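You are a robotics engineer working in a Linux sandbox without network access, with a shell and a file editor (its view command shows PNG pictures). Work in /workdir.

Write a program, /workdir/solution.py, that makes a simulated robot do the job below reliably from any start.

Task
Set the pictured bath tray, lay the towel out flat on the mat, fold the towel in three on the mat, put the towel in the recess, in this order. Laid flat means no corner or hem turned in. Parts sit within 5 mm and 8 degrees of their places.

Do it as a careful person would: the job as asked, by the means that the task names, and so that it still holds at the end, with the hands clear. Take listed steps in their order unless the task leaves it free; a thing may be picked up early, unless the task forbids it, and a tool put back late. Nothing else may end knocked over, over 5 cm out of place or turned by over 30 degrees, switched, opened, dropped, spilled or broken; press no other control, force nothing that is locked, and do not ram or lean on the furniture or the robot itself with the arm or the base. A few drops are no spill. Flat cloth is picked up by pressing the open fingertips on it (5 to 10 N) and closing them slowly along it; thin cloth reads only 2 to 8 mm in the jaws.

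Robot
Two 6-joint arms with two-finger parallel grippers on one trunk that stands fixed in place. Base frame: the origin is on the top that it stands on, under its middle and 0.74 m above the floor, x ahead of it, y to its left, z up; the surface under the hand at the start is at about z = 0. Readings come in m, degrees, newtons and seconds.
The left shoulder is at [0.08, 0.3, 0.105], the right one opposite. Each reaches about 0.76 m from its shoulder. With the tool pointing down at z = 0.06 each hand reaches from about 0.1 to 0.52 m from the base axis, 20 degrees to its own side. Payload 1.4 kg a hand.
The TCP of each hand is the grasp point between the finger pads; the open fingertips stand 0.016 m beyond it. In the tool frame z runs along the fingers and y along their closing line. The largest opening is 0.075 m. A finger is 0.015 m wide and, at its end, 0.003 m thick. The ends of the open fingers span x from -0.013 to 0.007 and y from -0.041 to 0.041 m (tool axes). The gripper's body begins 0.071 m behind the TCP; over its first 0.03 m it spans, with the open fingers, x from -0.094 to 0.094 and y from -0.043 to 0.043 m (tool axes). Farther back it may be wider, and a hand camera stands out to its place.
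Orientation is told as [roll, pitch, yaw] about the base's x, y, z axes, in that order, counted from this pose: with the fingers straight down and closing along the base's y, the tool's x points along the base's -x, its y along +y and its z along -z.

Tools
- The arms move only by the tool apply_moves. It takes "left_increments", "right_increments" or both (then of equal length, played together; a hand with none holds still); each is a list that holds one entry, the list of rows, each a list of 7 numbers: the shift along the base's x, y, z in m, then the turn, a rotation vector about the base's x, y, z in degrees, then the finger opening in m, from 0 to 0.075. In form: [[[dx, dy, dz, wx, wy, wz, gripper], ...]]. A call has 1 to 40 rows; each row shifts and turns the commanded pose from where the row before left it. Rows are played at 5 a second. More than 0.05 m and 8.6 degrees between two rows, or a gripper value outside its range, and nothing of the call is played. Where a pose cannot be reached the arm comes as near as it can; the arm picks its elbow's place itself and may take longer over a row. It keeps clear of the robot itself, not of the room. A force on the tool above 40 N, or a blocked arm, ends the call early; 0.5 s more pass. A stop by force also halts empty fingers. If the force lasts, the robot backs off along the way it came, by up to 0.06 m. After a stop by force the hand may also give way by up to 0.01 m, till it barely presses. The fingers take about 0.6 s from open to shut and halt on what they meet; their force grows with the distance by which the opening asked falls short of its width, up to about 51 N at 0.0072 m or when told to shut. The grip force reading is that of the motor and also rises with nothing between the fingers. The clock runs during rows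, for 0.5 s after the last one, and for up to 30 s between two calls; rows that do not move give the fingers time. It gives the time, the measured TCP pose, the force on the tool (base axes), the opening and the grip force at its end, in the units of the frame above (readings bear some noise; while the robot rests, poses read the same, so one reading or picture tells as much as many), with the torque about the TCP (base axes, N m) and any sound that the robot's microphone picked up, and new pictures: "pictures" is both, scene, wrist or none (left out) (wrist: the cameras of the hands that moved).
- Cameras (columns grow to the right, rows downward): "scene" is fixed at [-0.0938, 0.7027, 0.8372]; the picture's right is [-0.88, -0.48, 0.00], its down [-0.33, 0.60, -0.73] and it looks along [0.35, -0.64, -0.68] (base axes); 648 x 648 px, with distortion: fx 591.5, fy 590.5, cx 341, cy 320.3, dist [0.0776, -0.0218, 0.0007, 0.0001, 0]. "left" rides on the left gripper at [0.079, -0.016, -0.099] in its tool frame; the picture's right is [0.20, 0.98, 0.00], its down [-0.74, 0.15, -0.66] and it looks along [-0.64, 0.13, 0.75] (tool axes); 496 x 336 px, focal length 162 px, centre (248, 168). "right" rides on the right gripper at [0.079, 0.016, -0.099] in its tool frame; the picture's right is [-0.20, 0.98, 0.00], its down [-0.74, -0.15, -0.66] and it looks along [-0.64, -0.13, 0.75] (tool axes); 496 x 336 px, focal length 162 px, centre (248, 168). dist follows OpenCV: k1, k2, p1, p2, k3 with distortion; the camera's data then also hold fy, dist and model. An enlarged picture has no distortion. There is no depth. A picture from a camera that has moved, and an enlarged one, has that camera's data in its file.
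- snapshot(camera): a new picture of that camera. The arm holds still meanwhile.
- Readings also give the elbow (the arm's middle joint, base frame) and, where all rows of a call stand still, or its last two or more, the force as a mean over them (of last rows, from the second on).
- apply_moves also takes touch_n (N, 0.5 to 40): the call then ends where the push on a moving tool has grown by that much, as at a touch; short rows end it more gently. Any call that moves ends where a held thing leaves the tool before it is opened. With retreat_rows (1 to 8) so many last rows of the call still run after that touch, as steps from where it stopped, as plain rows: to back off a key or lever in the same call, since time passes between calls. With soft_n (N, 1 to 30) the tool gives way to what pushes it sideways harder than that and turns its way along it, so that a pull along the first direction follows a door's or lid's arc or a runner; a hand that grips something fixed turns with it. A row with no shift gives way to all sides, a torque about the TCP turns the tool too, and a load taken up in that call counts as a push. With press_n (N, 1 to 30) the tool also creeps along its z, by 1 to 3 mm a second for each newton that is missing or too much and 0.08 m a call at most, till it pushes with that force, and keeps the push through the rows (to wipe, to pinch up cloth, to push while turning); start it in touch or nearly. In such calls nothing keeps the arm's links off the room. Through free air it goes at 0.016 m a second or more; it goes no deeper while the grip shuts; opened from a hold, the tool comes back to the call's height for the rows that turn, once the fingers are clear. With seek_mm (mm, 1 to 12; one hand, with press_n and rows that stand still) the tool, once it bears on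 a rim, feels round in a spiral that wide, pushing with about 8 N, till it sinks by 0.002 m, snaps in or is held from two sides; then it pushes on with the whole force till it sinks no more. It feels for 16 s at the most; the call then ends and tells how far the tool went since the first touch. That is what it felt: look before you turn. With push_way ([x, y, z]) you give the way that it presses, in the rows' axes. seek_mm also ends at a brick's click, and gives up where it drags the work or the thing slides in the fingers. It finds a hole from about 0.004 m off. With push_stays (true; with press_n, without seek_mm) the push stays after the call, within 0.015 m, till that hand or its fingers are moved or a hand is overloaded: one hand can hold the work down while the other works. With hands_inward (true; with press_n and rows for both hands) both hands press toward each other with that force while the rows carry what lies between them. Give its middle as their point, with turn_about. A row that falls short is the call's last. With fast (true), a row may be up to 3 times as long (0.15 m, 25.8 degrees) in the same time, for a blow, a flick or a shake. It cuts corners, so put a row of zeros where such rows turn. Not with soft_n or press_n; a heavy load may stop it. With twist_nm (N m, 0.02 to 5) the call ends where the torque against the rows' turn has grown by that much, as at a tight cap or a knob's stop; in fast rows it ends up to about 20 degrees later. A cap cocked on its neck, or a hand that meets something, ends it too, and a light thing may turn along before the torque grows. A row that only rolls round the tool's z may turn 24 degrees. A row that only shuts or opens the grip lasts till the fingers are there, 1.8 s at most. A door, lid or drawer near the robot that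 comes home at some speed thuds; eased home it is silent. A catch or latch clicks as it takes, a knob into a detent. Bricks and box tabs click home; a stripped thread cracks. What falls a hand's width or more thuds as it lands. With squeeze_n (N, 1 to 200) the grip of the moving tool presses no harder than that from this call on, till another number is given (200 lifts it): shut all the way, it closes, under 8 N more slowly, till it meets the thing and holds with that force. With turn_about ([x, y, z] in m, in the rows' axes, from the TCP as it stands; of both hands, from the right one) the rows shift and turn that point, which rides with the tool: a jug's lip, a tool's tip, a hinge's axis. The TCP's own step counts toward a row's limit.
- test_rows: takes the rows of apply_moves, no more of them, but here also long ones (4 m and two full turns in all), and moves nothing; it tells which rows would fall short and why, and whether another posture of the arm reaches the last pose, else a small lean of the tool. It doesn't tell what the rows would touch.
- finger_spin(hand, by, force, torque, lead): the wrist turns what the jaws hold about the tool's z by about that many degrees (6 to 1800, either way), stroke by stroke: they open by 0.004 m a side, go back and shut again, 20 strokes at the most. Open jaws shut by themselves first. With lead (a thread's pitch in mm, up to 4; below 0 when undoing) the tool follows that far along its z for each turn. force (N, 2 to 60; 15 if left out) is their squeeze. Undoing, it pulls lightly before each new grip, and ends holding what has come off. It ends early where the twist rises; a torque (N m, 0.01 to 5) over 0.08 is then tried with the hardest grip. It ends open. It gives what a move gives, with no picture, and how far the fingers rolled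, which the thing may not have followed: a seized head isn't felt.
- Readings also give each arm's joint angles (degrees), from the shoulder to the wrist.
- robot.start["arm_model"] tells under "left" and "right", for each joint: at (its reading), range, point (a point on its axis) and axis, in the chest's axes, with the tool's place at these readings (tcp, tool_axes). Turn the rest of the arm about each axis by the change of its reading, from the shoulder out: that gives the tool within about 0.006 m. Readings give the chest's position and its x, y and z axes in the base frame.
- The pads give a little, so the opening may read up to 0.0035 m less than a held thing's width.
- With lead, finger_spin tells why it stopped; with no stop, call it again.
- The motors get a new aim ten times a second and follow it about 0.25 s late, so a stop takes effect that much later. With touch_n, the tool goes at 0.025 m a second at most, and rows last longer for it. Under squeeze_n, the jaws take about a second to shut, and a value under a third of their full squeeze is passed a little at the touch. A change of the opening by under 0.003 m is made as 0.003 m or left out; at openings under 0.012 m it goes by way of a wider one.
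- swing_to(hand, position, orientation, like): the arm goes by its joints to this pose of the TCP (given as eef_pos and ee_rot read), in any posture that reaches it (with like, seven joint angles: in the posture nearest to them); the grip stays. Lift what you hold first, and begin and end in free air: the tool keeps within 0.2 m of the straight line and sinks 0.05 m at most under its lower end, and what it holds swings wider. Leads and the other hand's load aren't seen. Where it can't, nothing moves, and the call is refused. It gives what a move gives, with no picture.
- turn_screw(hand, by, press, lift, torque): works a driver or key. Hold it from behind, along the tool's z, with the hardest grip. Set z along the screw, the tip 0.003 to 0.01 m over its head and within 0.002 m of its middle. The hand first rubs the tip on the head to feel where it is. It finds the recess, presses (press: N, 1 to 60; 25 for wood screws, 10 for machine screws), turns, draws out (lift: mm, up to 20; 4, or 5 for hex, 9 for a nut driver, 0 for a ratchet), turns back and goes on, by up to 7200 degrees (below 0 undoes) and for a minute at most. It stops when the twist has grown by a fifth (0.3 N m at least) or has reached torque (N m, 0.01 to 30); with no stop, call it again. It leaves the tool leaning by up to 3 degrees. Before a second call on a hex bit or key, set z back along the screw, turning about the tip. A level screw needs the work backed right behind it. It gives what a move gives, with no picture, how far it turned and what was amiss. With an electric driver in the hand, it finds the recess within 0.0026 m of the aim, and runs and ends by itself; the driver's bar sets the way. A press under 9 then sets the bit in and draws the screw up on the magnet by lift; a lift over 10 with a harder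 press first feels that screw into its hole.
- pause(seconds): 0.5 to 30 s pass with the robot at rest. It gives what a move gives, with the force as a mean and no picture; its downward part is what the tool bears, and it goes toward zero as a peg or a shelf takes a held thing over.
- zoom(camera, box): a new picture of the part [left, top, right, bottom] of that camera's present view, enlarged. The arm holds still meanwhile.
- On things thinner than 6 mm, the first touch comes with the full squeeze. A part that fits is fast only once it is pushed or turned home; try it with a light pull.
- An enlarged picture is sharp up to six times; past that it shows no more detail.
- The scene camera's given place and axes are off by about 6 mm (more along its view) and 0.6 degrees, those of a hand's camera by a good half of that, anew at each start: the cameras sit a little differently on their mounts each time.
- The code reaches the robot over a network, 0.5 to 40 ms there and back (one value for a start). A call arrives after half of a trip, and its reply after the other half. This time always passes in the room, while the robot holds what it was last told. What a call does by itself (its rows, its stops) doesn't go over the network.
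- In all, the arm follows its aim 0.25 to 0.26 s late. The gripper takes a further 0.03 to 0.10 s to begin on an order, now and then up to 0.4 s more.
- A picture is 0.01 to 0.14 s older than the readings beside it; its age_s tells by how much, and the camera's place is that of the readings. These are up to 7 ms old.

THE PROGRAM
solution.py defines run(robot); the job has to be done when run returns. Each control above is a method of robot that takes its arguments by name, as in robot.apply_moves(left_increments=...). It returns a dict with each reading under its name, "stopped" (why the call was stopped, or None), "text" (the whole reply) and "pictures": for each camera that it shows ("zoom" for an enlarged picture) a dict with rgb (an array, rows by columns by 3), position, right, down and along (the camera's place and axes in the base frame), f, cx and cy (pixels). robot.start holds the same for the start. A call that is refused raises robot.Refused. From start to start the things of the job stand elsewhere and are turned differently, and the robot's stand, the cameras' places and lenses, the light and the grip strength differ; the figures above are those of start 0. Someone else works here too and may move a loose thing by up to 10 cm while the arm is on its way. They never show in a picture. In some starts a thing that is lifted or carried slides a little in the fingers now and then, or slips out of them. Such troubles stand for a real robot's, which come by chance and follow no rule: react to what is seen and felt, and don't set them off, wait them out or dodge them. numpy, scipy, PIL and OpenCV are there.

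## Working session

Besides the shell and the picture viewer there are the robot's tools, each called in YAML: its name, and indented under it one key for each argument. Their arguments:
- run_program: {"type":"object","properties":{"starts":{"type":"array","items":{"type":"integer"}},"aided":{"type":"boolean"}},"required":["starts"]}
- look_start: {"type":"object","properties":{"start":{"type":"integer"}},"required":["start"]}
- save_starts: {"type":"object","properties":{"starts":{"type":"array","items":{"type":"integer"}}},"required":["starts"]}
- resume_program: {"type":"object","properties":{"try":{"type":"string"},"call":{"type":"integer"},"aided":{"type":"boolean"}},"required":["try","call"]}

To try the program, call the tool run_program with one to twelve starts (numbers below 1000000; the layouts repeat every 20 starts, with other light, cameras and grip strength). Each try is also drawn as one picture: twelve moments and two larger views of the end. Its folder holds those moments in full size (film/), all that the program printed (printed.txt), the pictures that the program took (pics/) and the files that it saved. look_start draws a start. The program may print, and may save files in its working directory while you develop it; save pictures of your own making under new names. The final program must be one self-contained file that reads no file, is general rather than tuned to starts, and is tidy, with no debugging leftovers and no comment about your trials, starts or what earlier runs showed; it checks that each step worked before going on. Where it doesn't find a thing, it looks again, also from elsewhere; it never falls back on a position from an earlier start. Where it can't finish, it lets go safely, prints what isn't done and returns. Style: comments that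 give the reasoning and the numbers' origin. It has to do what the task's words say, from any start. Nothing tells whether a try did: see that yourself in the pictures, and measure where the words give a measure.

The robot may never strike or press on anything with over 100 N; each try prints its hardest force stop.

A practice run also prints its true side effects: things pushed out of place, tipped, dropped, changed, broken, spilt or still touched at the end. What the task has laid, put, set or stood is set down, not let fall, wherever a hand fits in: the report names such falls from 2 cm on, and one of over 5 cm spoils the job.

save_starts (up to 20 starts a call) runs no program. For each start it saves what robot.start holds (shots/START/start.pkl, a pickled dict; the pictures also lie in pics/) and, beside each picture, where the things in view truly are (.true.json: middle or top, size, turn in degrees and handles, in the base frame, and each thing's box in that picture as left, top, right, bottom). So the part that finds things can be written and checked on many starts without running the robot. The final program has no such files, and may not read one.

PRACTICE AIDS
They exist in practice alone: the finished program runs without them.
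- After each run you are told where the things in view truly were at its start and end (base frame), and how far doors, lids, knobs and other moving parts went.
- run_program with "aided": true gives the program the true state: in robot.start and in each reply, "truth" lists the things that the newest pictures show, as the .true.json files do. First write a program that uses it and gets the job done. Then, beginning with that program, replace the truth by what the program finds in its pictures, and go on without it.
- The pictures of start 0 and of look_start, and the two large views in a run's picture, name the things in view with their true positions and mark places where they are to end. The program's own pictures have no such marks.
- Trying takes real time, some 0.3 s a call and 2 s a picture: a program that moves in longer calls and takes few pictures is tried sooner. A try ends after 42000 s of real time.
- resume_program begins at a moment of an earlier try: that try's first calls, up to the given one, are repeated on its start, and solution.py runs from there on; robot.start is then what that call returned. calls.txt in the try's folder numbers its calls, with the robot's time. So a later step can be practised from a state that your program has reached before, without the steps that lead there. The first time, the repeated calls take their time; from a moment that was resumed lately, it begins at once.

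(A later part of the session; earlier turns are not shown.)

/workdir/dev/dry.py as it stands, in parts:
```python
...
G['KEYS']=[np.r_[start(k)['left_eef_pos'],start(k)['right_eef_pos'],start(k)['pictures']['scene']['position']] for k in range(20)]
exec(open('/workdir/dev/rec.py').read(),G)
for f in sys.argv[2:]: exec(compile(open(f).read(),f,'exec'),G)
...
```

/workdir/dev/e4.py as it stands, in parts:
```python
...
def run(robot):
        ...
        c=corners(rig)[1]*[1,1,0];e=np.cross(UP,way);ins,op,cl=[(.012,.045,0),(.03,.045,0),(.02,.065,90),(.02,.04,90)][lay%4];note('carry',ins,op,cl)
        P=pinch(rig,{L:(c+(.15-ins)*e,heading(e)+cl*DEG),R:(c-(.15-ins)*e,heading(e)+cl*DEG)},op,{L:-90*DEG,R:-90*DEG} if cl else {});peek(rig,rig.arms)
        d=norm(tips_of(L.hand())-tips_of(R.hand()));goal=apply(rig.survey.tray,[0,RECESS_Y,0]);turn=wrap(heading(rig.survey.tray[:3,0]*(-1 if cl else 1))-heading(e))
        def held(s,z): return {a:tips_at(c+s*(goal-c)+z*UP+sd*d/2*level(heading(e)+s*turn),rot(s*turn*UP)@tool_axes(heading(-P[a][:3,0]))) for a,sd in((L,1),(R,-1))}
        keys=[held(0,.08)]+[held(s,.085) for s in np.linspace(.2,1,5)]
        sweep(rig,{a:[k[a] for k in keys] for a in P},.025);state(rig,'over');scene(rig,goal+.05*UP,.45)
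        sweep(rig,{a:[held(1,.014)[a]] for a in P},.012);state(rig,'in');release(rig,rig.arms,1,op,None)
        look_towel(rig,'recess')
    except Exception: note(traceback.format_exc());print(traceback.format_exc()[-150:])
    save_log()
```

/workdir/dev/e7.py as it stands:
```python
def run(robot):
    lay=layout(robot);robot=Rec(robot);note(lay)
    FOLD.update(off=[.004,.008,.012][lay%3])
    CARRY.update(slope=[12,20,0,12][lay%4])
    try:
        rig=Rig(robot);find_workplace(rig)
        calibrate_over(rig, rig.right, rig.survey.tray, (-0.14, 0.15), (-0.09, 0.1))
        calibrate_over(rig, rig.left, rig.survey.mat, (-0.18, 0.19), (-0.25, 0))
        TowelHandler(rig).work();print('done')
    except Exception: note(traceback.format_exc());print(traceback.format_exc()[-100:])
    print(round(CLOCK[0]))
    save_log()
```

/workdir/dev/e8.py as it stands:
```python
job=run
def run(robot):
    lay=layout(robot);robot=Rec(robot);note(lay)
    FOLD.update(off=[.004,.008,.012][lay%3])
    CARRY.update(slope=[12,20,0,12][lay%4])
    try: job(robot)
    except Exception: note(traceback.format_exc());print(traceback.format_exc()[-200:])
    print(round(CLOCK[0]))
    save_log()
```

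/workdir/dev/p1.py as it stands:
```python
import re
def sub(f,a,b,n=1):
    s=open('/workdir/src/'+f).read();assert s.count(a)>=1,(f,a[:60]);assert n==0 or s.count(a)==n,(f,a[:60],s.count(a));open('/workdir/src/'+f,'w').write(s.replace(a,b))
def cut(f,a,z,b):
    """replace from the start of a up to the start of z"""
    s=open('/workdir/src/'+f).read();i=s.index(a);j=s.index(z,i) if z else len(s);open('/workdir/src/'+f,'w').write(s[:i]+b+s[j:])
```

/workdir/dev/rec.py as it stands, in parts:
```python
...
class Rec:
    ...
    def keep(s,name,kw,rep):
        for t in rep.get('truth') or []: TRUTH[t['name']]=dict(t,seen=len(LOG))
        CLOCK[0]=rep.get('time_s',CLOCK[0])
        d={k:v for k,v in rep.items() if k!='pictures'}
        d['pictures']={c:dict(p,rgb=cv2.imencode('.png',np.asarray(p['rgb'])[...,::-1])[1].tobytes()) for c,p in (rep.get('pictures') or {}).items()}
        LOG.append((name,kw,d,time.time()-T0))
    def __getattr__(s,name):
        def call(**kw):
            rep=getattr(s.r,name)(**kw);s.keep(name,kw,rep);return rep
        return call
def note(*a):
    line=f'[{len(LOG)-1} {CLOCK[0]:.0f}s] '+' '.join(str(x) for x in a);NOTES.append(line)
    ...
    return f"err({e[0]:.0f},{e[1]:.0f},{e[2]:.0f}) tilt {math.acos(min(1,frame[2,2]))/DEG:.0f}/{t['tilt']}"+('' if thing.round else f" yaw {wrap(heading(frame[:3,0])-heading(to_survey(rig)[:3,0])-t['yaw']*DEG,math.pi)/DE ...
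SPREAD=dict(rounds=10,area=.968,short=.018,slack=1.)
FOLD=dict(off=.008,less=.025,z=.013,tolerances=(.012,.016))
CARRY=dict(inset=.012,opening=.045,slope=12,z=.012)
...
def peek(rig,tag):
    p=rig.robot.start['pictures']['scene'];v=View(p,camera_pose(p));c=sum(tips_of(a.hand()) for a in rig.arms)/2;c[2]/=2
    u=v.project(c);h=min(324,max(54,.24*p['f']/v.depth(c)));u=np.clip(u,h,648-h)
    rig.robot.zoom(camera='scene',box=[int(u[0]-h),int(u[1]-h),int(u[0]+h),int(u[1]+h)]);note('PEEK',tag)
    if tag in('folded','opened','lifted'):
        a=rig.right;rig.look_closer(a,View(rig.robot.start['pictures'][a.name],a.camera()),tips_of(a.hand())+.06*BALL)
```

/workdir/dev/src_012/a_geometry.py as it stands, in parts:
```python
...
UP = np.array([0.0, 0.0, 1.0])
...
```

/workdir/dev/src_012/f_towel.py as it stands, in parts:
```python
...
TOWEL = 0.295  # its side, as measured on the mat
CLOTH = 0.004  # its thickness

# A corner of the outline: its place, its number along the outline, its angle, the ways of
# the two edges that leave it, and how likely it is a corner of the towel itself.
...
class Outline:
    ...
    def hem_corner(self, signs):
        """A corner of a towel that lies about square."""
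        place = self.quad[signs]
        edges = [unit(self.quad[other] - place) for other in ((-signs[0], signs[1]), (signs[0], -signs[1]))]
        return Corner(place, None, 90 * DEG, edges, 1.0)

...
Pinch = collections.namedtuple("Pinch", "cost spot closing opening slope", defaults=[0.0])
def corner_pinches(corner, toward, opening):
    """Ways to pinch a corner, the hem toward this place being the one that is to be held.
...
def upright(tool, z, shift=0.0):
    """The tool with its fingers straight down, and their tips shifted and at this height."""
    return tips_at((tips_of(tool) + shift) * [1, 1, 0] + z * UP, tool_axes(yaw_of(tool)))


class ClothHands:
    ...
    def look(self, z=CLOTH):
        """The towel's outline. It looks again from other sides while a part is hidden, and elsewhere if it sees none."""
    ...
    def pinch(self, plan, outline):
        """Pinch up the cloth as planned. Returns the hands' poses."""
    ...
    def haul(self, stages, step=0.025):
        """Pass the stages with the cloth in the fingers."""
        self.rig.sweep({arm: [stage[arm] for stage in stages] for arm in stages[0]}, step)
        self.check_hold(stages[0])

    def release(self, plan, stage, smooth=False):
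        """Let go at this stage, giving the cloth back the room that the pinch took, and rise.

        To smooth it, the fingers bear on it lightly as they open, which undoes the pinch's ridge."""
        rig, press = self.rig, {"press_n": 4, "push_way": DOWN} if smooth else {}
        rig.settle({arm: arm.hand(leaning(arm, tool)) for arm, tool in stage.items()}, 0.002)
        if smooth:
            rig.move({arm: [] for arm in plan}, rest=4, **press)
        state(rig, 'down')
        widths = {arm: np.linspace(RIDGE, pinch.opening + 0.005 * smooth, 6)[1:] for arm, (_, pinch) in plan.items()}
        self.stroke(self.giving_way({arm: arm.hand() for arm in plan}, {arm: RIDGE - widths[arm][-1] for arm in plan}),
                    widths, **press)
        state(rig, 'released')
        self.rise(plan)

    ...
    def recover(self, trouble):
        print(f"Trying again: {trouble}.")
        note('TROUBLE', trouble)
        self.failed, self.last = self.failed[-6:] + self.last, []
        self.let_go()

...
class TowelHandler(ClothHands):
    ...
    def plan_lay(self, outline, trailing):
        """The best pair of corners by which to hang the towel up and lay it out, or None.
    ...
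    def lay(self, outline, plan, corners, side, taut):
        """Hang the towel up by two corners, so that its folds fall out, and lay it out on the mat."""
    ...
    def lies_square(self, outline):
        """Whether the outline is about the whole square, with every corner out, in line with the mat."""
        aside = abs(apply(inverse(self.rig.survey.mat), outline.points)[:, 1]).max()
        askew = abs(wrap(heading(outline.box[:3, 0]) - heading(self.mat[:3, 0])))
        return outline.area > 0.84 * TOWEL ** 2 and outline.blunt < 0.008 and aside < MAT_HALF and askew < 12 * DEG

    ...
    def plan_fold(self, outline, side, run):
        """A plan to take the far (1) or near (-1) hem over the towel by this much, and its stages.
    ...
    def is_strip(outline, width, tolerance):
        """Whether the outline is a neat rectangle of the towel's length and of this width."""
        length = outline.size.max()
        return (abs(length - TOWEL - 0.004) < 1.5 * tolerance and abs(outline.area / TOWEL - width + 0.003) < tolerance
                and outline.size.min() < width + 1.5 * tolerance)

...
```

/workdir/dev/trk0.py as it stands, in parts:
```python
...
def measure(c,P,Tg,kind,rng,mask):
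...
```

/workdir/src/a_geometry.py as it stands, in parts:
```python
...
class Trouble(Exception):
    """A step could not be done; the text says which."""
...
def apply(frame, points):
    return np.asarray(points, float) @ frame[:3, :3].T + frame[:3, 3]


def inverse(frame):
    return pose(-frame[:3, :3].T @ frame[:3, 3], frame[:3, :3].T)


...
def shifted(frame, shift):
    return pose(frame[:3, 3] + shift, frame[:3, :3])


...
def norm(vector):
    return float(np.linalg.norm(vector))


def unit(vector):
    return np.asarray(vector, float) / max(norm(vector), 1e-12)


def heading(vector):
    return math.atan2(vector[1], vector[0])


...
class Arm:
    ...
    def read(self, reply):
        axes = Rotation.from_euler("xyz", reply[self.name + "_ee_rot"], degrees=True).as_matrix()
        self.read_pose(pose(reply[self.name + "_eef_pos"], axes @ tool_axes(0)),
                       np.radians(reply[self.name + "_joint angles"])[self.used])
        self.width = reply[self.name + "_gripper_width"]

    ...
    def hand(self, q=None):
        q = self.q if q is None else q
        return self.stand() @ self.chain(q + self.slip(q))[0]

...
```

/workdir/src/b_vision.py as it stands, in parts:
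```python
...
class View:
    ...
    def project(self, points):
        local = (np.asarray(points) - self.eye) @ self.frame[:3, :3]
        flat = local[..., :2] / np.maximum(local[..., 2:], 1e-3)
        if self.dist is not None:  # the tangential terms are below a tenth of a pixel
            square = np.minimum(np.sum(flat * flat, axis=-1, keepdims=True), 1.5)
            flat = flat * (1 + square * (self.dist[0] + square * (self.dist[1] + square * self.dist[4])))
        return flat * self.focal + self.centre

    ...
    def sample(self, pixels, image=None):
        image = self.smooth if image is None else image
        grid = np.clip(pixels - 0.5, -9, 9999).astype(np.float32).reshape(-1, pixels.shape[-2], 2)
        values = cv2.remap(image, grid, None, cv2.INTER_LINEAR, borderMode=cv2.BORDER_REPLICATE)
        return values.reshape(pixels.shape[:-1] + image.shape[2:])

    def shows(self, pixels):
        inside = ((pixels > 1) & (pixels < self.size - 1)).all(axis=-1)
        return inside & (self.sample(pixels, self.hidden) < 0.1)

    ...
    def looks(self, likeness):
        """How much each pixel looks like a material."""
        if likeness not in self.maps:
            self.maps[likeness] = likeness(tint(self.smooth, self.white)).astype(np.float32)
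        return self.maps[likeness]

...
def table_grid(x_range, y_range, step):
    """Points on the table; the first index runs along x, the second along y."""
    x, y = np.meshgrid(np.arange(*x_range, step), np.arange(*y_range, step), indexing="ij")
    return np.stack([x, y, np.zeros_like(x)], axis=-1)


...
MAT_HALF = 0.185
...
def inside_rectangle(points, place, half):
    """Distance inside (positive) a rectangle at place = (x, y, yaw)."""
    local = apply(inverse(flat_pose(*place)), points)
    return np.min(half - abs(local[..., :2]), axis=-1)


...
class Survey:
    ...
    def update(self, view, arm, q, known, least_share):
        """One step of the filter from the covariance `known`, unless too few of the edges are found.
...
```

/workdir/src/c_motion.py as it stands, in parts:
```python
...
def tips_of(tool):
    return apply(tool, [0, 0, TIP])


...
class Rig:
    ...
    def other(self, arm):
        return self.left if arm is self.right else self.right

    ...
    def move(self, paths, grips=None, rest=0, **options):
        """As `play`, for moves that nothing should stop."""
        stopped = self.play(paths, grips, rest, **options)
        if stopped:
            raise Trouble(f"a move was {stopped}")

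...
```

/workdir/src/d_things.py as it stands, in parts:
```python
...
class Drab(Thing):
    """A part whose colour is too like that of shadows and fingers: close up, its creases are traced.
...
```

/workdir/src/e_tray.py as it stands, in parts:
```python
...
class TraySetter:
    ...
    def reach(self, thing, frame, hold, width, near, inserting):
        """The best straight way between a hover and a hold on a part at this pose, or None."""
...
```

```bash
cd /workdir; sed -n '331,700p' src/f_towel.py; grep -n "pick plan dish\|TROUBLE" runs/012_start2/notes.txt | head -8 | cut -c1-150
```

```text
    def let_go(self):
        """Put down whatever cloth is still held, open the fingers and raise the hands."""
        holding = [arm for arm in self.arms if arm.grip < RIDGE and arm.width > 0.0015]
        for arms in (holding, holding[:1], holding[1:]):  # together if that can be done
            lows = {arm: self.floor(tips_of(arm.hand())) + 0.015 for arm in arms}
            lows = {arm: [upright(arm.hand(), z)] for arm, z in lows.items() if tips_of(arm.hand())[2] > z + 0.012}
            if lows:
                with excused():
                    self.rig.sweep(lows, 0.025)
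        for arm in self.arms:
            if tips_of(arm.hand())[2] < 0.11 or arm in holding:
                with excused():
                    self.rig.set_grip({arm: max(arm.grip, PINCH)}, rest=1)
                    self.rise([arm])


# ---------------------------------------------------------------- spreading, folding and carrying

class TowelHandler(ClothHands):
    """Spreads the towel, folds it and carries it to the recess, judging each step by its outline."""

    def __init__(self, rig):
        super().__init__(rig)
        # Some of the room that the mat leaves round the towel is used to bring it where both arms reach
        # best; there is little to spare between the card at the far side and the left arm's foot.
        self.target = self.mat @ pose(np.clip(apply(inverse(self.mat), [0.352, 0.06, 0]), [-0.01, -0.02, 0], [0.004, 0.01, 0]))

    def drag(self, outline, routes):
        """Pull the towel by a corner along the first possible route (places on the mat), so that it unrolls."""
        for route in routes:
            stops = apply(self.mat, [[x, y, 0.04] for x, y in route])
            way, options = unit((stops[-1] - outline.middle) * [1, 1, 0]), []

            def stages(tools, stops=stops):
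                (arm, tool), = tools.items()
                keys = [upright(tool, self.floor(tips_of(tool)) + 0.04)]
                for stop in stops:
                    bearing = arm.bearing(stop)
                    keys.append(tips_at(stop, tool_axes(bearing + np.clip(wrap(yaw_of(tool) - bearing), -1.3, 1.3))))
                return [{arm: key} for key in (*keys, upright(keys[-1], 0.008))]

            for corner, arm in itertools.product(outline.corners(), self.arms):
                lead = unit(corner.place - outline.middle) @ way
                options.append((2.5 * (1 - corner.trust) + 3 * (1 - lead) + (arm is self.right), corner, arm))
            best = (math.inf, None)
            for cost, corner, arm in sorted(options, key=lambda option: option[0]):
                if cost < best[0] and self.sides[arm] * apply(inverse(self.mat), corner.place)[1] > -0.2:
                    extra, plan = self.plan({arm: corner_pinches(corner, outline.middle, self.opening)},
                                            lambda tools: (0, stages(tools)))
                    best = min(best, (cost + extra, plan), key=lambda entry: entry[0])
            if best[1]:
                keys = stages(self.pinch(best[1], outline))
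                self.haul(keys[:1])
                self.haul(keys[1:])
                self.release(best[1], keys[-1], smooth=True)
                self.expected = stops[-1] * [1, 1, 0] - 0.17 * way
                return
        raise Trouble("no corner of the towel is in reach")

    def lay_stages(self, tools, side, span, insets, reach=TOWEL / 2):
        """From the pinch up to the hang (three stages) and on to a hem that lies `reach` beyond the
        target's middle on this side (1: far). Insets tell how far inside its corner each hand holds.

        The hands sink on an arc within the cloth's length, and tow it only at the end, which draws it smooth."""
        across = tips_of(tools[self.left]) - tips_of(tools[self.right])
        turn = wrap(heading(self.target[:3, 1]) - heading(across))
        # A short span leaves it open on which side the rest hangs, so it keeps away from the tray.
        middle = (insets[self.right][1] - insets[self.left][1]) / 2 + max((TOWEL - span) / 2 - 0.04, 0)
        # The towel must hang clear of the card at the far side; the arms' feet bound the near side.
        start = 0.14 if side < 0 else max(-0.175, 0.195 - self.target[0, 3])
        keys, twist = {}, 0.0
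        for arm in self.arms:
            yaw = np.clip(wrap(yaw_of(tools[arm]) + turn), *sorted(self.sides[arm] * np.radians([-100, 50])))
            twist += abs(wrap(yaw_of(tools[arm]) + turn - yaw))
            end = side * (reach - insets[arm][0])
            profile = [(0.6 * start, 0.34), (start, 0.3)]
            profile += [(start + (end - start) * (share + 0.1 * math.sin(math.pi * share)), 0.29 - 0.275 * share)
                        for share in np.linspace(0.15, 1, 6)]
            keys[arm] = [upright(tools[arm], 0.05)] + [
                tips_at(apply(self.target, [x, middle + self.sides[arm] * span / 2, z]), tool_axes(yaw))
                for x, z in (*profile, (end, 0.007))]
        centre = sum(tips_of(key) for arm in self.arms for key in keys[arm][:2]) / 4
        for arm in self.arms:  # halfway up, the hem has made half of its turn
            place = centre + self.sides[arm] * span / 2 * level(heading(across) + turn / 2)
            keys[arm].insert(1, tips_at(place, between(*keys[arm][:2], 0.5)[:3, :3]))
        return [dict(zip(self.arms, poses)) for poses in zip(*keys.values())], twist

    def plan_lay(self, outline, trailing):
        """The best pair of corners by which to hang the towel up and lay it out, or None.

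        `trailing` is the side on which the last lay has left the hem that hung freely."""
        corners, pairs = outline.corners(), []
        for one, other in itertools.permutations(corners, 2):
            across, hem = one.place - other.place, outline.hem(one, other)
            if not 0.13 < norm(across) < TOWEL + 0.03 or across @ self.target[:3, 1] < -0.2 * norm(across):
                continue
            # Neighbouring corners are a hem's length apart along the outline, and no other lies between.
            worth = one.trust * other.trust * np.interp(norm(across), (0.13, 0.29), (0.35, 1))
            worth *= np.interp(len(hem) * outline.STEP, (0.2, 0.285, 0.34, 0.5), (0.5, 1, 1, 0.35))
            for corner in corners:
                if cdist([corner.place], hem[5:-5]).min() == 0:
                    worth *= 1 - 0.7 * corner.trust
            taut = bow(hem) < 0.012 and norm(across) > TOWEL - 0.015
            side = 1 if np.cross(across, outline.middle - one.place)[2] > 0 else -1
            cost = -2 * math.log(worth) - taut - 1.5 * (side == trailing)
            pairs.append((cost, one, other, side, taut))
        best = (math.inf, None)
        for cost, one, other, side, taut in sorted(pairs, key=lambda pair: pair[0])[:8]:
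            def judge(tools, side=side):
                span = norm(tips_of(tools[self.left]) - tips_of(tools[self.right])) - 0.02
                stages, twist = self.lay_stages(tools, side, span, dict.fromkeys(self.arms, (0.015, 0)))
                return 1.5 * twist, stages

            if cost < best[0]:
                extra, plan = self.plan({self.left: corner_pinches(one, other.place, self.opening),
                                         self.right: corner_pinches(other, one.place, self.opening)}, judge)
                note('  pair', one.place[:2], round(one.angle / DEG), round(one.trust, 2), other.place[:2], round(other.angle / DEG), round(other.trust, 2), side, taut, round(cost, 1), round(extra, 1))
                if cost + 0.6 * extra < best[0]:
                    best = (cost + 0.6 * extra, (plan, {self.left: one.place, self.right: other.place}, side, taut))
        return best[1]

    def lay(self, outline, plan, corners, side, taut):
        """Hang the towel up by two corners, so that its folds fall out, and lay it out on the mat."""
        along, insets = unit(corners[self.left] - corners[self.right]), {}
        for arm, (tool, pinch) in plan.items():  # the cloth leaves the pinch at the inner finger
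            ways = np.array([side * np.cross(UP, along), -self.sides[arm] * along])
            inset = ways @ (pinch.spot - corners[arm]) + (pinch.opening - RIDGE) / 2 * abs(ways @ tool[:3, 1])
            insets[arm] = np.clip(inset, 0.01, 0.045)
        tools = self.pinch(plan, outline)
        span = norm(tips_of(tools[self.left]) - tips_of(tools[self.right]))
        stages, _ = self.lay_stages(tools, side, span, insets)
        self.haul(stages[:1])
        self.haul(stages[1:3], 0.03)
        state(self.rig, 'up')
        if not taut:  # the left hand pulls lightly till the hem between the hands is straight
            self.rig.move({self.left: []}, rest=20, press_n=2.5, push_way=self.target[:3, 1].tolist())
            state(self.rig, 'taut')
            self.check_hold(plan)
            span = norm(tips_of(self.left.hand()) - tips_of(self.right.hand())) - 0.004
        for reach in TOWEL / 2 + np.array([0.024, 0.012, 0.0]):  # the farther it is towed, the smoother it lies
            stages, _ = self.lay_stages(tools, side, span, insets, reach)
            if self.clear(stages[-2:]):
                break
        note('span', round(span, 3), taut, side, reach)
        peek(self.rig, 'hang')
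        self.haul(stages[3:])
        self.release(plan, stages[-1], smooth=True)
        self.expected = self.target[:3, 3]

    def tow(self, outline):
        """Draw a nearly flat towel smooth and onto the target, by the hem that has more room before it."""
        side = -1 if apply(inverse(self.target), outline.middle)[0] > 0 else 1
        corners = {arm: outline.hem_corner((side, self.sides[arm])) for arm in self.arms}
        way, hem = side * outline.box[:3, 0], (corners[self.left].place + corners[self.right].place) / 2
        # The pleats take up what the towel's length falls short; 12 mm more set the far hem moving.
        run = max(TOWEL - outline.size[0] + 0.012, TOWEL / 2 - (hem - self.target[:3, 3]) @ way)
        slack = np.clip(TOWEL - 0.006 - norm(corners[self.left].place - corners[self.right].place), 0, 0.03)

        def stages(tools):
            return [{arm: upright(tool, z, share * (run * way + self.sides[arm] * SPREAD['slack'] * slack / 2 * outline.box[:3, 1]))
                     for arm, tool in tools.items()} for share, z in ((0, 0.02), (0.7, 0.025), (1, 0.015), (1, 0.007))]

        _, plan = self.plan({arm: corner_pinches(corner, hem, self.opening) for arm, corner in corners.items()},
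                            lambda tools: (0, stages(tools)))
        if plan is None:
            raise Trouble("the hem to be towed is out of reach")
        note('tow', side, round(run, 3), round(slack, 3))
        keys = stages(self.pinch(plan, outline))
        self.haul(keys, 0.012)
        self.release(plan, keys[-1], smooth=True)

    def lies_square(self, outline):
        """Whether the outline is about the whole square, with every corner out, in line with the mat."""
        aside = abs(apply(inverse(self.rig.survey.mat), outline.points)[:, 1]).max()
        askew = abs(wrap(heading(outline.box[:3, 0]) - heading(self.mat[:3, 0])))
        return outline.area > 0.84 * TOWEL ** 2 and outline.blunt < 0.008 and aside < MAT_HALF and askew < 12 * DEG

    def is_flat(self, outline):
        """Whether the towel lies wholly on the mat, with nothing turned in and no more than a ripple.

        The least that stays turned in is about 15 mm: that takes 5 % off the area, or 10 mm off a corner."""
        on_mat = inside_rectangle(outline.points, self.rig.survey.places[3:], np.full(2, MAT_HALF)).min() > 0
        smooth = outline.area > SPREAD['area'] * TOWEL ** 2 and outline.shortest > TOWEL - SPREAD['short'] and outline.blunt < 0.006
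        return self.lies_square(outline) and on_mat and smooth

    def spread(self):
        """Work the towel till it lies flat on the mat, with both hems in reach. Returns its outline."""
        trailing, tows, areas = -1, 0, []
        for rounds_left in range(SPREAD['rounds'], -1, -1):
            outline = self.look()
            if self.is_flat(outline) and all(self.plan_fold(outline, side, 0.16)[0] for side in (1, -1)):
                return outline
            if rounds_left == 0:
                raise Trouble("the towel could not be laid out flat")
            aside = apply(inverse(self.target), outline.middle)[1]
            away = norm(outline.middle - self.target[:3, 3]) > 0.17
            stuck = len(areas) >= 3 and outline.area < 1.03 * max(areas[-3:-1]) and outline.area < 0.85 * TOWEL ** 2
            try:
                if self.lies_square(outline) and tows < 2:
                    tows += 1
                    self.tow(outline)
                elif not away and not stuck and (lay := self.plan_lay(outline, trailing)):
                    tows, areas = 0, [*areas, outline.area]
                    self.lay(outline, *lay)
                    trailing = -lay[2]
                else:
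                    # Coming along the mat's diagonal, the towel trails with its sides along the mat's.
                    s, trailing, areas = np.sign(aside), 0, []
                    onto = [[(-0.06, 0.06 * s), (0.115, -0.135 * s)], [(0, -0.12 * s)], [(0, -0.04 * s)]]
                    self.drag(outline, onto if away else [[(-0.03, 0.42)], [(0.08, 0.25)]])
            except Trouble as trouble:
                self.recover(trouble)

    # -- folding and carrying

    def plan_fold(self, outline, side, run):
        """A plan to take the far (1) or near (-1) hem over the towel by this much, and its stages.

        The fingers close across the hem, the outer one starting just off it: that stands the hem up
        between them, whereas a ridge along it would fall back as a pleat."""
        way = -side * outline.box[:3, 0]
        corners = {arm: outline.quad[side, self.sides[arm]] for arm in self.arms}
        hem = sum(corners.values()) / 2

        def stages(tools):
            return [{arm: upright(tool, z, (share * run - (tips_of(tool) - corners[arm]) @ way) * way) for arm, tool in tools.items()}
                    for share, z in ((0.2, 0.04), (0.42, 0.07), (0.65, 0.07), (0.87, 0.05), (1, outline.z + FOLD['z']))]

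        pinches = {arm: [Pinch(cost, corner + inset * unit(hem - corner) + (self.opening / 2 - FOLD['off']) * way, heading(way), self.opening)
                         for cost, inset in ((0.0, 0.021), (0.7, 0.038))] for arm, corner in corners.items()}
        return self.plan(pinches, lambda tools: (0, stages(tools)))[1], stages

    def fold(self, outline, tolerance):
        """Fold the far third in and the near third over it. Returns the outline.

        Each fold is left 3 to 6 mm wide of a third, as it has to go round the layers inside it."""
        for side, width, layers in ((1, 0.2, 2), (-1, 0.104, 3)):
            before = outline.size[0]
            for _ in range(4):
                # The fingers hold about 25 mm of cloth, which falls out ahead; the bend uses up some more.
                run = 2 * (outline.size[0] - width) - FOLD['less'] - 0.004 * (layers - 1)
                try:
                    plan, stages = self.plan_fold(outline, side, run)
                    if plan is None:
                        raise Trouble("the hem to be folded is out of reach")
                    note('fold', side, round(run, 3))
                    keys = stages(self.pinch(plan, outline))
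                    self.haul(keys, 0.02)
                    peek(self.rig, 'folded')
                    self.release(plan, keys[-1])
                except Trouble as trouble:
                    self.recover(trouble)
                outline = self.look(layers * CLOTH)
                if abs(outline.size[0] - before) > 0.012 or outline.fill < 0.93:  # else it is untouched
                    break
            if not self.is_strip(outline, width, tolerance):
                raise Trouble("a fold did not come out straight")
        return outline

    @staticmethod
    def is_strip(outline, width, tolerance):
        """Whether the outline is a neat rectangle of the towel's length and of this width."""
        length = outline.size.max()
        return (abs(length - TOWEL - 0.004) < 1.5 * tolerance and abs(outline.area / TOWEL - width + 0.003) < tolerance
                and outline.size.min() < width + 1.5 * tolerance)

    def carry(self, outline):
        """Take the folded towel by both ends and lay it lengthwise into the recess."""
        rig, best = self.rig, (math.inf, None, None)
        lengthwise = 0 if outline.size[1] > outline.size[0] else 90
        for spin, turn in itertools.product((lengthwise, lengthwise + 180), (90, -90)):
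            box, goal = outline.box @ flat_pose(0, 0, spin * DEG), rig.survey.tray @ flat_pose(0, RECESS_Y, turn * DEG)
            if box[1, 1] < -0.5 or box[:3, 1] @ goal[:3, 1] < -0.5:  # the arms would cross
                continue
            # The outer finger starts off the end and lower than the inner one, to gather all the layers.
            pinches = {arm: [Pinch(0.0, apply(box, [0, self.sides[arm] * (outline.size.max() / 2 - CARRY['inset']), 0]),
                                   heading(-self.sides[arm] * box[:3, 1]), CARRY['opening'], CARRY['slope'] * DEG)] for arm in self.arms}

            def stages(tools, box=box, goal=goal):
                heights = [(0, 0.05), *((share, 0.085) for share in np.linspace(0.1, 1, 6)), (1, 0.05), (1, RECESS_FLOOR + CARRY['z'])]
                return [{arm: between(box, goal, share) @ inverse(box) @ upright(tool, z) for arm, tool in tools.items()}
                        for share, z in heights]

            cost, plan = self.plan(pinches, lambda tools: (0, stages(tools)))
            if plan:  # hands that need not lean at the end lay it down the best
                ends = stages({arm: tool for arm, (tool, _) in plan.items()})[-1]
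                cost += sum((1 + arm.hand(leaning(arm, end))[2, 2]) * 8 for arm, end in ends.items())
                note('  carry', turn, round(cost, 1))
                best = min(best, (cost, plan, stages), key=lambda entry: entry[0])
        _, plan, stages = best
        if plan is None:
            raise Trouble("the folded towel is out of reach")
        keys = stages(self.pinch(plan, outline))
        self.haul(keys[:1], 0.015)
        peek(rig, 'lifted')
        self.haul(keys[1:-1])
        for arm in plan:
            rig.look(arm)  # the tray's edges correct the arm's model for this posture
        self.haul(keys[-1:], 0.012)
        self.release(plan, keys[-1])
        self.expected = apply(rig.survey.tray, [0, RECESS_Y, 0])

    def in_recess(self, outline):
        local = apply(inverse(self.rig.survey.tray), outline.points)[:, :2]
        return (abs(local - [0, RECESS_Y]) < RECESS_HALF + 0.001).all()

    def stow(self, outline, tolerance):
        """Carry the folded towel till it lies in the recess, and still lies folded there."""
        for _ in range(4):
            try:
                self.carry(outline)
            except Trouble as trouble:
                self.recover(trouble)
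            outline = self.look(self.floor(self.expected) + 3 * CLOTH)
            if not self.is_strip(outline, 0.106, tolerance + 0.004):
                raise Trouble("the folds have come apart")
            if self.in_recess(outline):
                return
        raise Trouble("the towel does not go into the recess")

    def work(self):
        """All three steps; where one comes out badly, the towel is spread out anew, and judged a little less strictly."""
        for tolerance in FOLD['tolerances']:
            outline = self.spread()
            note('FLAT')
            try:
                outline = self.fold(outline, tolerance)
                note('FOLDED')
                return self.stow(outline, tolerance)
            except Trouble as trouble:
                self.recover(trouble)
        raise Trouble("the towel could not be folded and put into the recess")
55:[146 170s] TROUBLE the lid is no longer where it was
69:[182 218s] pick plan dish 0.2 tilt 42 0.034 table
89:[259 287s] pick plan dish 0.1 tilt 0 0.075 tray
114:[327 357s] TROUBLE the right arm has no clear way
172:[494 585s] TROUBLE the fingers have no hold on the towel
202:[574 712s] TROUBLE a fold did not come out straight
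265:[746 986s] TROUBLE a fold did not come out straight
```

```bash
cd /workdir; cat > /tmp/e3.py <<'EOF'
import sys;sys.path.insert(0,'/workdir/dev')
from p1 import *
F='f_towel.py'
sub(F,"for arm, tool in stage.items()}, 0.002)\n        if smooth:","for arm, tool in stage.items()}, 0.002 if smooth else 0.005)\n        if smooth:")
sub(F,"""        The hands sink on an arc within the cloth's length, and tow it only at the end, which draws it smooth.\"\"\"""",
"""        The hands are well under way when the free hem touches down, or it would be tucked under. They
        sink on an arc within the cloth's length, and tow it only at the end, which draws it smooth.\"\"\"""")
cut(F,"            profile = [(0.6 * start, 0.34)","            keys[arm] = [upright","""            touch = TOWEL - np.mean([inset[0] for inset in insets.values()])
            profile = [(start + share * (end - start), touch + z) for share, z in (
                (0, 0.05), (0, 0.012), (0.12, -0.008), (0.34, -0.05), (0.57, -0.105), (0.76, -0.165), (0.91, -0.22))]
""")
sub(F,"for x, z in (*profile, (end, 0.007))]","for x, z in (*profile, (end, 0.015), (end, 0.007))]")
sub(F,'''    def plan_lay(self, outline, trailing):
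        """The best pair of corners by which to hang the towel up and lay it out, or None.

        `trailing` is the side on which the last lay has left the hem that hung freely."""''','''    def plan_lay(self, outline, preferred):
        """The best pair of corners by which to hang the towel up and lay it out, or None."""''')
sub(F,"1.5 * (side == trailing)","1.5 * (side == preferred)")
sub(F,"""        peek(self.rig, 'hang')
        self.haul(stages[3:])
""","""        self.haul(stages[2:3])
        self.rig.move({arm: [] for arm in plan}, rest=6)  # till it hangs still
        peek(self.rig, 'hang')
        self.haul(stages[3:4])
        self.haul(stages[4:])
""")
cut(F,"    def tow(self, outline):","    def lies_square(",'''    def plan_tow(self, outline, tucked):
        """A plan to draw a nearly flat towel smooth and square onto the target, and its stages; or None.

        It is towed by the hem that has more room before it. Pleats take up as much of the run as the
        towel falls short, a tucked hem twice as much, and 12 mm more set the other hem moving."""
        side = -1 if apply(inverse(self.target), outline.middle)[0] > 0 else 1
        corners = {arm: outline.hem_corner((side, self.sides[arm])) for arm in self.arms}
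        hem = (corners[self.left].place + corners[self.right].place) / 2
        local = {arm: apply(inverse(self.target), corner.place) for arm, corner in corners.items()}
        ahead = max(side * place[0] for place in local.values())
        line = max(TOWEL / 2, ahead + (1 + tucked) * max(TOWEL - outline.size[0], 0) + 0.012)
        line = min(line, MAT_HALF - 0.008 - side * apply(inverse(self.mat), self.target[:3, 3])[0])
        slack = np.clip(TOWEL - 0.006 - norm(local[self.left] - local[self.right]), 0, 0.03)
        pinches = {arm: corner_pinches(corner, hem, self.opening) for arm, corner in corners.items()}
        for end in np.arange(line, ahead + 0.004, -0.012)[:3]:
            # The rest of the cloth follows a sideways pull only as far as it is also drawn along.
            aside = np.clip(-(local[self.left] + local[self.right])[1] / 2, *(end - ahead) * np.array([-0.4, 0.4]))
            shifts = {arm: self.target[:3, :3] @ [side * end - place[0], aside + self.sides[arm] * slack / 2, 0]
                      for arm, place in local.items()}

            def stages(tools, shifts=shifts):
                return [{arm: upright(tool, z, share * shifts[arm]) for arm, tool in tools.items()}
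                        for share, z in ((0, 0.02), (0.7, 0.025), (1, 0.015), (1, 0.007))]

            _, plan = self.plan(pinches, lambda tools: (0, stages(tools)))
            if plan:
                note('tow', side, tucked, {a.name: s[:2] for a, s in shifts.items()}, round(slack, 3))
                return plan, stages
        return None

    def tow(self, outline, plan, stages):
        keys = stages(self.pinch(plan, outline))
        self.haul(keys, 0.012)
        self.release(plan, keys[-1], smooth=True)

''')
cut(F,"    def is_flat(self, outline):","                else:\n                    # Coming along",'''    @staticmethod
    def is_smooth(outline):
        """Whether nothing is turned in, and there is no more than a ripple.

        The least that stays turned in is about 25 mm: that takes 8 % off the area, or 10 mm off a corner."""
        return outline.area > 0.955 * TOWEL ** 2 and outline.shortest > TOWEL - 0.023 and outline.blunt < 0.007

    def is_flat(self, outline):
        on_mat = inside_rectangle(outline.points, self.rig.survey.places[3:], np.full(2, MAT_HALF)).min() > 0
        return on_mat and self.lies_square(outline) and self.is_smooth(outline)

    def spread(self):
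        """Work the towel till it lies flat on the mat, with both hems in reach. Returns its outline."""
        sides, areas, tows = [], [], 0  # the lays since the last drag, and the tows since the last lay
        for rounds_left in range(14, -1, -1):
            outline = self.look()
            if self.is_flat(outline) and all(self.plan_fold(outline, side, 0.12)[0] for side in (1, -1)):
                return outline
            if rounds_left == 0:
                raise Trouble("the towel could not be laid out flat")
            aside = apply(inverse(self.target), outline.middle)[1]
            away = norm(outline.middle - self.target[:3, 3]) > 0.17
            stuck = len(areas) >= 3 and outline.area < 1.03 * max(areas[-3:-1]) and outline.area < 0.85 * TOWEL ** 2
            square, smooth = self.lies_square(outline), self.is_smooth(outline)
            # The hem that hung freely has its true corners out, so it is taken next. But if a square
            # towel is short, that hem is likely tucked, and the other one gets a second turn.
            preferred = -1 if not sides else sides[-1] if square and sides[-2:] != 2 * sides[-1:] else -sides[-1]
            try:
                if square and tows < 2 + 2 * smooth and (tow := self.plan_tow(outline, tows == 1 and not smooth)):
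                    tows += 1
                    self.tow(outline, *tow)
                elif not away and not stuck and (lay := self.plan_lay(outline, preferred)):
                    sides, areas, tows = [*sides, lay[2]], [*areas, outline.area], 0
                    self.lay(outline, *lay)
''')
sub(F,"s, trailing, areas = np.sign(aside), 0, []","s, sides, areas = np.sign(aside), [], []")
sub(F,'''        """A plan to take the far (1) or near (-1) hem over the towel by this much, and its stages.
''','''        """A plan to take the far (1) or near (-1) hem over the towel by this much, and its stages;
        the last one only makes sure that the hands can go 6 cm farther.
''')
cut(F,"            return [{arm: upright(tool, z, (share * run","        return self.plan(pinches, lambda tools: (0, stages(tools)))[1], stages",'''            profile = [(0.15 * run, 0.035), (0.45 * run, FOLD['top']), (0.72 * run, FOLD['top'] - 0.01), (run, FOLD['z']), (run + 0.06, FOLD['z'])]
            return [{arm: upright(tool, outline.z + z, (gone - (tips_of(tool) - corners[arm]) @ way) * way)
                     for arm, tool in tools.items()} for gone, z in profile]

        pinches = {arm: [Pinch(cost, corner + inset * unit(hem - corner) + (self.opening / 2 - FOLD['off']) * way, heading(way), self.opening)
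                         for cost, inset in ((0.0, 0.021), (0.7, 0.038))] for arm, corner in corners.items()}
''')
cut(F,"    def fold(self, outline, tolerance):","    @staticmethod\n    def is_strip",'''    def width_beside(self, arm, outline):
        """How wide the towel is now at this hand's end of the fold, or NaN."""
        view, half = self.rig.look(arm), outline.size / 2
        grid = table_grid((-half[0] - 0.035, half[0] + 0.035), (half[1] - 0.07, half[1] - 0.01), 0.001)
        grid = apply(outline.box, grid[:, ::3] * [1, self.sides[arm], 1] + outline.z * UP)
        pixels = view.project(grid)
        shown = view.shows(pixels) & (apply(inverse(self.mat), grid)[..., 0] > -MAT_HALF)
        blue = ndimage.binary_opening(shown & (view.sample(pixels, view.looks(like_towel)) > 0.5), np.ones((4, 2)))
        ends = []
        for lines, seen in ((blue, shown), (blue[::-1], shown[::-1])):
            first = lines.argmax(axis=0)  # an end counts where the mat shows just beyond it
            sure = (first >= 3) & seen[first - 3, np.arange(len(first))]
            ends.append(np.median(first[sure]) if sure.sum() > 3 else math.nan)
        return 0.001 * (len(grid) - sum(ends))

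    def turn_over(self, outline, side, width):
        """Take a hem over the towel till that is only so wide.

        The fingers hold some 25 mm of cloth, and the pinch and the bend take up an uncertain
        amount. So the hands stop short, and go on by what their cameras measure."""
        run, way = 2 * (outline.size[0] - width) - FOLD['less'], -side * outline.box[:3, 0]
        plan, stages = self.plan_fold(outline, side, run)
        if plan is None:
            raise Trouble("the hem to be folded is out of reach")
        note('fold', side, round(run, 3), round(width, 3))
        *keys, _ = stages(self.pinch(plan, outline))
        self.haul(keys, 0.02)
        stage, gone = keys[-1], np.zeros(2)
        for _ in range(4):
            widths = np.array([self.width_beside(arm, outline) for arm in plan])
            note('  widths', widths, 'gone', gone, [(tips_of(a.hand()) * 1000).round() for a in plan])
            # The fold rolls on by half the hands' way; a camera that sees nothing goes by the other.
            steps = 1.8 * (np.where(np.isnan(widths), widths[::-1], widths) - width - FOLD['bias'])
            steps = np.clip(np.where(np.isnan(steps), 0.025 - gone, steps), 0, np.minimum(0.04, 0.075 - gone))
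            if steps.max() < 0.006:
                break
            stage, gone = {arm: shifted(stage[arm], step * way) for arm, step in zip(plan, steps)}, gone + steps
            self.haul([stage], 0.012)
        peek(self.rig, 'folded')
        self.release(plan, stage)

    def fold(self, outline, tolerance):
        """Fold the far third in and the near third over it. Returns the outline."""
        for side, layers in ((1, 2), (-1, 3)):
            # The first flap is left 3 mm short of a third; the second fold has to go round
            # its hem, and must not leave the second flap overhanging.
            before = outline.size[0]
            width = 0.2 if side > 0 else max(TOWEL - before + 0.004, before / 2 + 0.003)
            for _ in range(4):
                try:
                    self.turn_over(outline, side, width)
                except Trouble as trouble:
                    self.recover(trouble)
                outline = self.look(layers * CLOTH)
                if abs(outline.size[0] - before) > 0.012 or outline.fill < 0.93:  # else it is untouched
                    break
            if not (self.is_strip(outline, 0.202, tolerance + 0.006) if side > 0 else self.is_strip(outline, FOLDED, tolerance)):
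                raise Trouble("a fold did not come out straight")
        return outline

''')
sub(F,"self.is_strip(outline, 0.106, tolerance + 0.004)","self.is_strip(outline, FOLDED, tolerance + 0.004)")
sub(F,"CLOTH = 0.004  # its thickness\n","CLOTH = 0.004  # its thickness\nFOLDED = TOWEL / 3 + 2 * CLOTH  # its width when folded in three\n")
EOF
python3 /tmp/e3.py
python3 - <<'EOF'
f='/workdir/dev/rec.py';s=open(f).read()
s=s.replace("SPREAD=dict(rounds=10,area=.968,short=.018,slack=1.)\n","")
s=s.replace("FOLD=dict(off=.008,less=.025,z=.013,tolerances=(.012,.016))","FOLD=dict(off=.008,less=.07,z=.022,top=.05,bias=.003,tolerances=(.012,.014,.018))\nCAP=[1100]\nclass TimeUp(BaseException): pass\n_print=print\ndef print(*a):\n    if not str(a[0]).startswith(('Trying','Trouble')): _print(*a)")
s=s.replace("            rep=getattr(s.r,name)(**kw)","            if CLOCK[0]>CAP[0]: raise TimeUp()\n            rep=getattr(s.r,name)(**kw)")
s=s.replace("cv2.imencode('.png',np.asarray(p['rgb'])[...,::-1])[1].tobytes()","cv2.imencode('.jpg',np.asarray(p['rgb'])[...,::-1],[cv2.IMWRITE_JPEG_QUALITY,96,cv2.IMWRITE_JPEG_SAMPLING_FACTOR,cv2.IMWRITE_JPEG_SAMPLING_FACTOR_444])[1].tobytes()")
open(f,'w').write(s)
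for f in ('e7','e8'):
    f=f'/workdir/dev/{f}.py';s=open(f).read()
    s=s.replace("    FOLD.update(off=[.004,.008,.012][lay%3])\n    CARRY.update(slope=[12,20,0,12][lay%4])\n","").replace("    except Exception:","    except TimeUp: print('time up')\n    except Exception:")
    open(f,'w').write(s)
EOF
cat dev/dry.py dev/fakecloth.py dev/fakeitems.py | cut -c1-260; python3 -c "import cv2;print(cv2.__version__,cv2.IMWRITE_JPEG_SAMPLING_FACTOR_444)"
```

```text
from fake import *
import lib
# dry run: python3 dry.py layout exp.py
i=int(sys.argv[1]);G=globals();G.update({k:v for k,v in vars(lib).items() if not k.startswith('__')});G=vars(lib)
G['KEYS']=[np.r_[start(k)['left_eef_pos'],start(k)['right_eef_pos'],start(k)['pictures']['scene']['position']] for k in range(20)]
exec(open('/workdir/dev/rec.py').read(),G)
for f in sys.argv[2:]: exec(compile(open(f).read(),f,'exec'),G)
T=truth0(i);rec=np.array(T['recess']['top'][:2])
G['find_rectangle']=lambda v,l,h,z:np.r_[rec+([0,-.049] if z else [.005,.271]),0]
Survey.locate=lambda s,v,a,q:(v.frame,True)
os.chdir('/tmp');t=time.process_time();G['run'](Fake(i));print('\n'.join(G['NOTES']));print('cpu',time.process_time()-t)
_O=Outline
class Outline(_O):
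    n=0
    def __init__(s,looks,mat,z):
        Outline.n+=1;k=min(Outline.n,7)-1;s.z=z
        P=[[[.1,.55],[-.05,.5],[-.08,.33],[.07,.3]],[[.14,.17],[-.1,.19],[-.12,-.06],[.12,-.12]],[[.17,.14],[-.10,.14],[-.10,-.155],[.17,-.155]],
           [[.14,.14],[-.155,.14],[-.155,-.155],[.14,-.155]],[[.045,.14],[-.155,.14],[-.155,-.155],[.045,-.155]],[[.045,.14],[-.059,.14],[-.059,-.155],[.045,-.155]],
           [[.145,-.22],[-.152,-.22],[-.152,-.325],[.145,-.325]]][k]
        P=apply(mat,np.c_[P,np.zeros(4)]);s.points=along_outline(P,s.STEP)[0];s.area=cv2.contourArea((P[:,:2]).astype(np.float32));s.found=s.whole=True;s.cut=np.zeros((0,3));s.middle=P.mean(0);s.fit_box(heading(mat[:3,0]))
    def agrees(s,v): return True
_T=truth0(int(sys.argv[1]));_P={}
def _true(th):
    if th.name not in _P:
        t=_T.get(NAMES[th.name]) or dict(centre=[.3,-.5,th.height/2],yaw=0);_P[th.name]=flat_pose(*t['centre'][:2],t['yaw']*DEG)
    return th.frame if th.frame is not None else _P[th.name]
_search=Thing.search;_c=[0]
def search(s,views,spots,fallen=False):
    if _c[0]<2: _c[0]+=1;_search(s,views,spots,fallen)
    return _true(s),1.5
Thing.search=search
_fit=Thing.fit
Thing.fit=lambda s,frame,views,sigma,axes=None:(_fit(s,frame,views,sigma,axes) and frame,.9)
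Thing.confirm=lambda s,frame,views:(frame,1.5)
_match=Thing.match
Thing.match=lambda s,f,v:(_match(s,f,v) and .8,1.)
Thing.climb=lambda s,frames,views,step,axes=None:(frames[0],.8)
Room.note_strangers=lambda s,v,p:None
_reply=Fake_reply=None
_pick=TraySetter.holding
TraySetter.holding=lambda s:s.held is not None
4.12.0 1118481
```

```bash
cd /workdir/dev; cat >> fakeitems.py <<'EOF'
_tr=Drab.trace
Drab.trace=lambda s,frame,views,sigma,axes=None:(_tr(s,frame,views,sigma,axes) and frame,.9)
EOF
(timeout 550 python3 dry.py 0 /workdir/dev/e8.py /workdir/dev/fakecloth.py /workdir/dev/fakeitems.py > /tmp/d0.txt 2>&1 &) ; timeout 550 python3 dry.py 1 /workdir/dev/e7.py /workdir/dev/fakecloth.py 2>&1 | grep -v "pressed\|shut\|down\|released\|PEEK" | cut -c1-200 | tail -40; sleep 60; grep -v "pressed\|shut\|down\|released\|PEEK\|held\|stock" /tmp/d0.txt | cut -c1-160 | tail -12
```

```text
done
219
[0 0s] 1
[22 41s] TOWEL True 1 True 0.359 size [0.152 0.251] fill 0.815 blunt 0.0009 short 0.153 at [0.319 0.569] -7 | open 0.36 top 0.064 (442,561,3) (433,423,3) (281,374,3) (317,636,3)
[22 41s] pinch {'left': (array([0.367, 0.46 ]), -7, 0, 0.0, 0.034)}
[37 70s] TOWEL True 1 True 0.754 size [0.244 0.291] fill 0.922 blunt 0.0007 short 0.241 at [0.32 0.17] -5 | open 0.36 top 0.064 (442,561,3) (433,423,3) (281,374,3) (317,636,3)
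[37 70s]   pair [0.45  0.304] 91 0.93 [0.43  0.015] 80 0.82 1 True -0.5 1.0
[37 70s]   pair [0.45  0.304] 91 0.93 [0.21  0.325] 90 0.97 -1 False -0.3 inf
[37 70s] pinch {'left': (array([0.433, 0.284]), -16, 0, 0.0, 0.034), 'right': (array([0.41 , 0.035]), 76, 8, 0.5, 0.034)}
[47 86s] up l: tip[195. 224. 318.] F[0, 0, 0] w0.004 r: tip[195.  -8. 318.] F[0, 0, 0] w0.004
[47 86s] span 0.232 True 1 0.17149999999999999
[59 107s] TOWEL True 1 True 0.915 size [0.27  0.295] fill 1.0 blunt 0.001 short 0.27 at [0.345 0.128] 0 | open 0.36 top 0.064 (442,561,3) (433,423,3) (281,374,3) (317,636,3)
[59 107s] tow -1 False {'left': array([-0.043, -0.013]), 'right': array([-0.043, -0.013])} 0.0
[59 107s] pinch {'left': (array([0.225, 0.253]), 0, 0, 0.0, 0.034), 'right': (array([ 0.232, -0.005]), 90, 0, 0.5, 0.034)}
[75 135s] TOWEL True 1 True 1.0 size [0.295 0.295] fill 1.0 blunt 0.001 short 0.295 at [0.302 0.128] 0 | open 0.36 top 0.064 (442,561,3) (433,423,3) (281,374,3) (317,636,3)
[75 135s] FLAT
[75 135s] fold 1 0.12 0.2
[75 135s] pinch {'left': (array([0.441, 0.254]), -270, 0, 0.0, 0.034), 'right': (array([0.441, 0.001]), -270, 8, 0.0, 0.034)}
[86 148s]   widths [  nan 0.032] gone [0. 0.] [array([330., 254.,  26.]), array([330.,   4.,  26.])]
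[94 159s] TOWEL True 1 True 0.678 size [0.2   0.295] fill 1.0 blunt 0.001 short 0.2 at [0.255 0.128] 0 | open 0.36 top 0.064 (442,561,3) (433,423,3) (281,374,3) (317,636,3)
[94 159s] fold -1 0.124 0.103
[94 159s] pinch {'left': (array([0.164, 0.237]), 66, 0, 0.7, 0.034), 'right': (array([0.164, 0.001]), 78, 0, 0.0, 0.034)}
[106 175s]   widths [nan nan] gone [0. 0.] [array([279., 235.,  30.]), array([280.,   4.,  37.])]
[109 177s]   widths [nan nan] gone [0.025 0.025] [array([304., 234.,  30.]), array([304.,   2.,  30.])]
[117 187s] TOWEL True 1 True 0.353 size [0.104 0.295] fill 1.0 blunt 0.001 short 0.104 at [0.303 0.128] 0 | open 0.36 top 0.064 (442,561,3) (433,423,3) (281,374,3) (317,636,3)
[117 187s] FOLDED
[117 187s]   carry -90 1.6
[117 187s] pinch {'left': (array([0.303, 0.263]), 0, 12, 0.0, 0.045), 'right': (array([ 0.303, -0.008]), 24, 12, 0.0, 0.045)}
[138 219s] TOWEL True 1 True 0.358 size [0.297 0.105] fill 1.0 blunt 0.001 short 0.105 at [ 0.306 -0.138] 0 | open 0.36 top 0.064 (442,561,3) (433,423,3) (281,374,3) (317,636,3)
cpu 10.891307312999999
[268 307s] pinch {'left': (array([0.214, 0.204]), 90, 0, 0.0, 0.034), 'right': (array([ 0.214, -0.049]), 90, 0, 0.0, 0.034)}
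[279 321s]   widths [nan nan] gone [0. 0.] [array([329., 204.,  30.]), array([329., -49.,  30.])]
[282 322s]   widths [0.122   nan] gone [0.025 0.025] [array([354., 204.,  30.]), array([354., -49.,  30.])]
[285 323s]   widths [0.122   nan] gone [0.055 0.055] [array([384., 204.,  30.]), array([384., -49.,  30.])]
[288 325s]   widths [0.123   nan] gone [0.075 0.075] [array([404., 204.,  30.]), array([404., -49.,  30.])]
[296 336s] TOWEL True 1 True 0.353 size [0.104 0.295] fill 1.0 blunt 0.001 short 0.104 at [0.353 0.078] 0 | open 0.26 top 0.082 (447,475,4) (431,344,3) (263,344
[296 336s] FOLDED
[296 336s]   carry -90 1.9
[296 336s] pinch {'left': (array([0.353, 0.213]), 0, 12, 0.0, 0.045), 'right': (array([ 0.353, -0.058]), 0, 12, 0.0, 0.045)}
[317 368s] TOWEL True 1 True 0.358 size [0.297 0.105] fill 1.0 blunt 0.001 short 0.105 at [ 0.356 -0.188] 0 | open 0.26 top 0.082 (447,475,4) (431,344,3) (263,3
[317 368s] TOWEL DONE True
cpu 23.955570736
```

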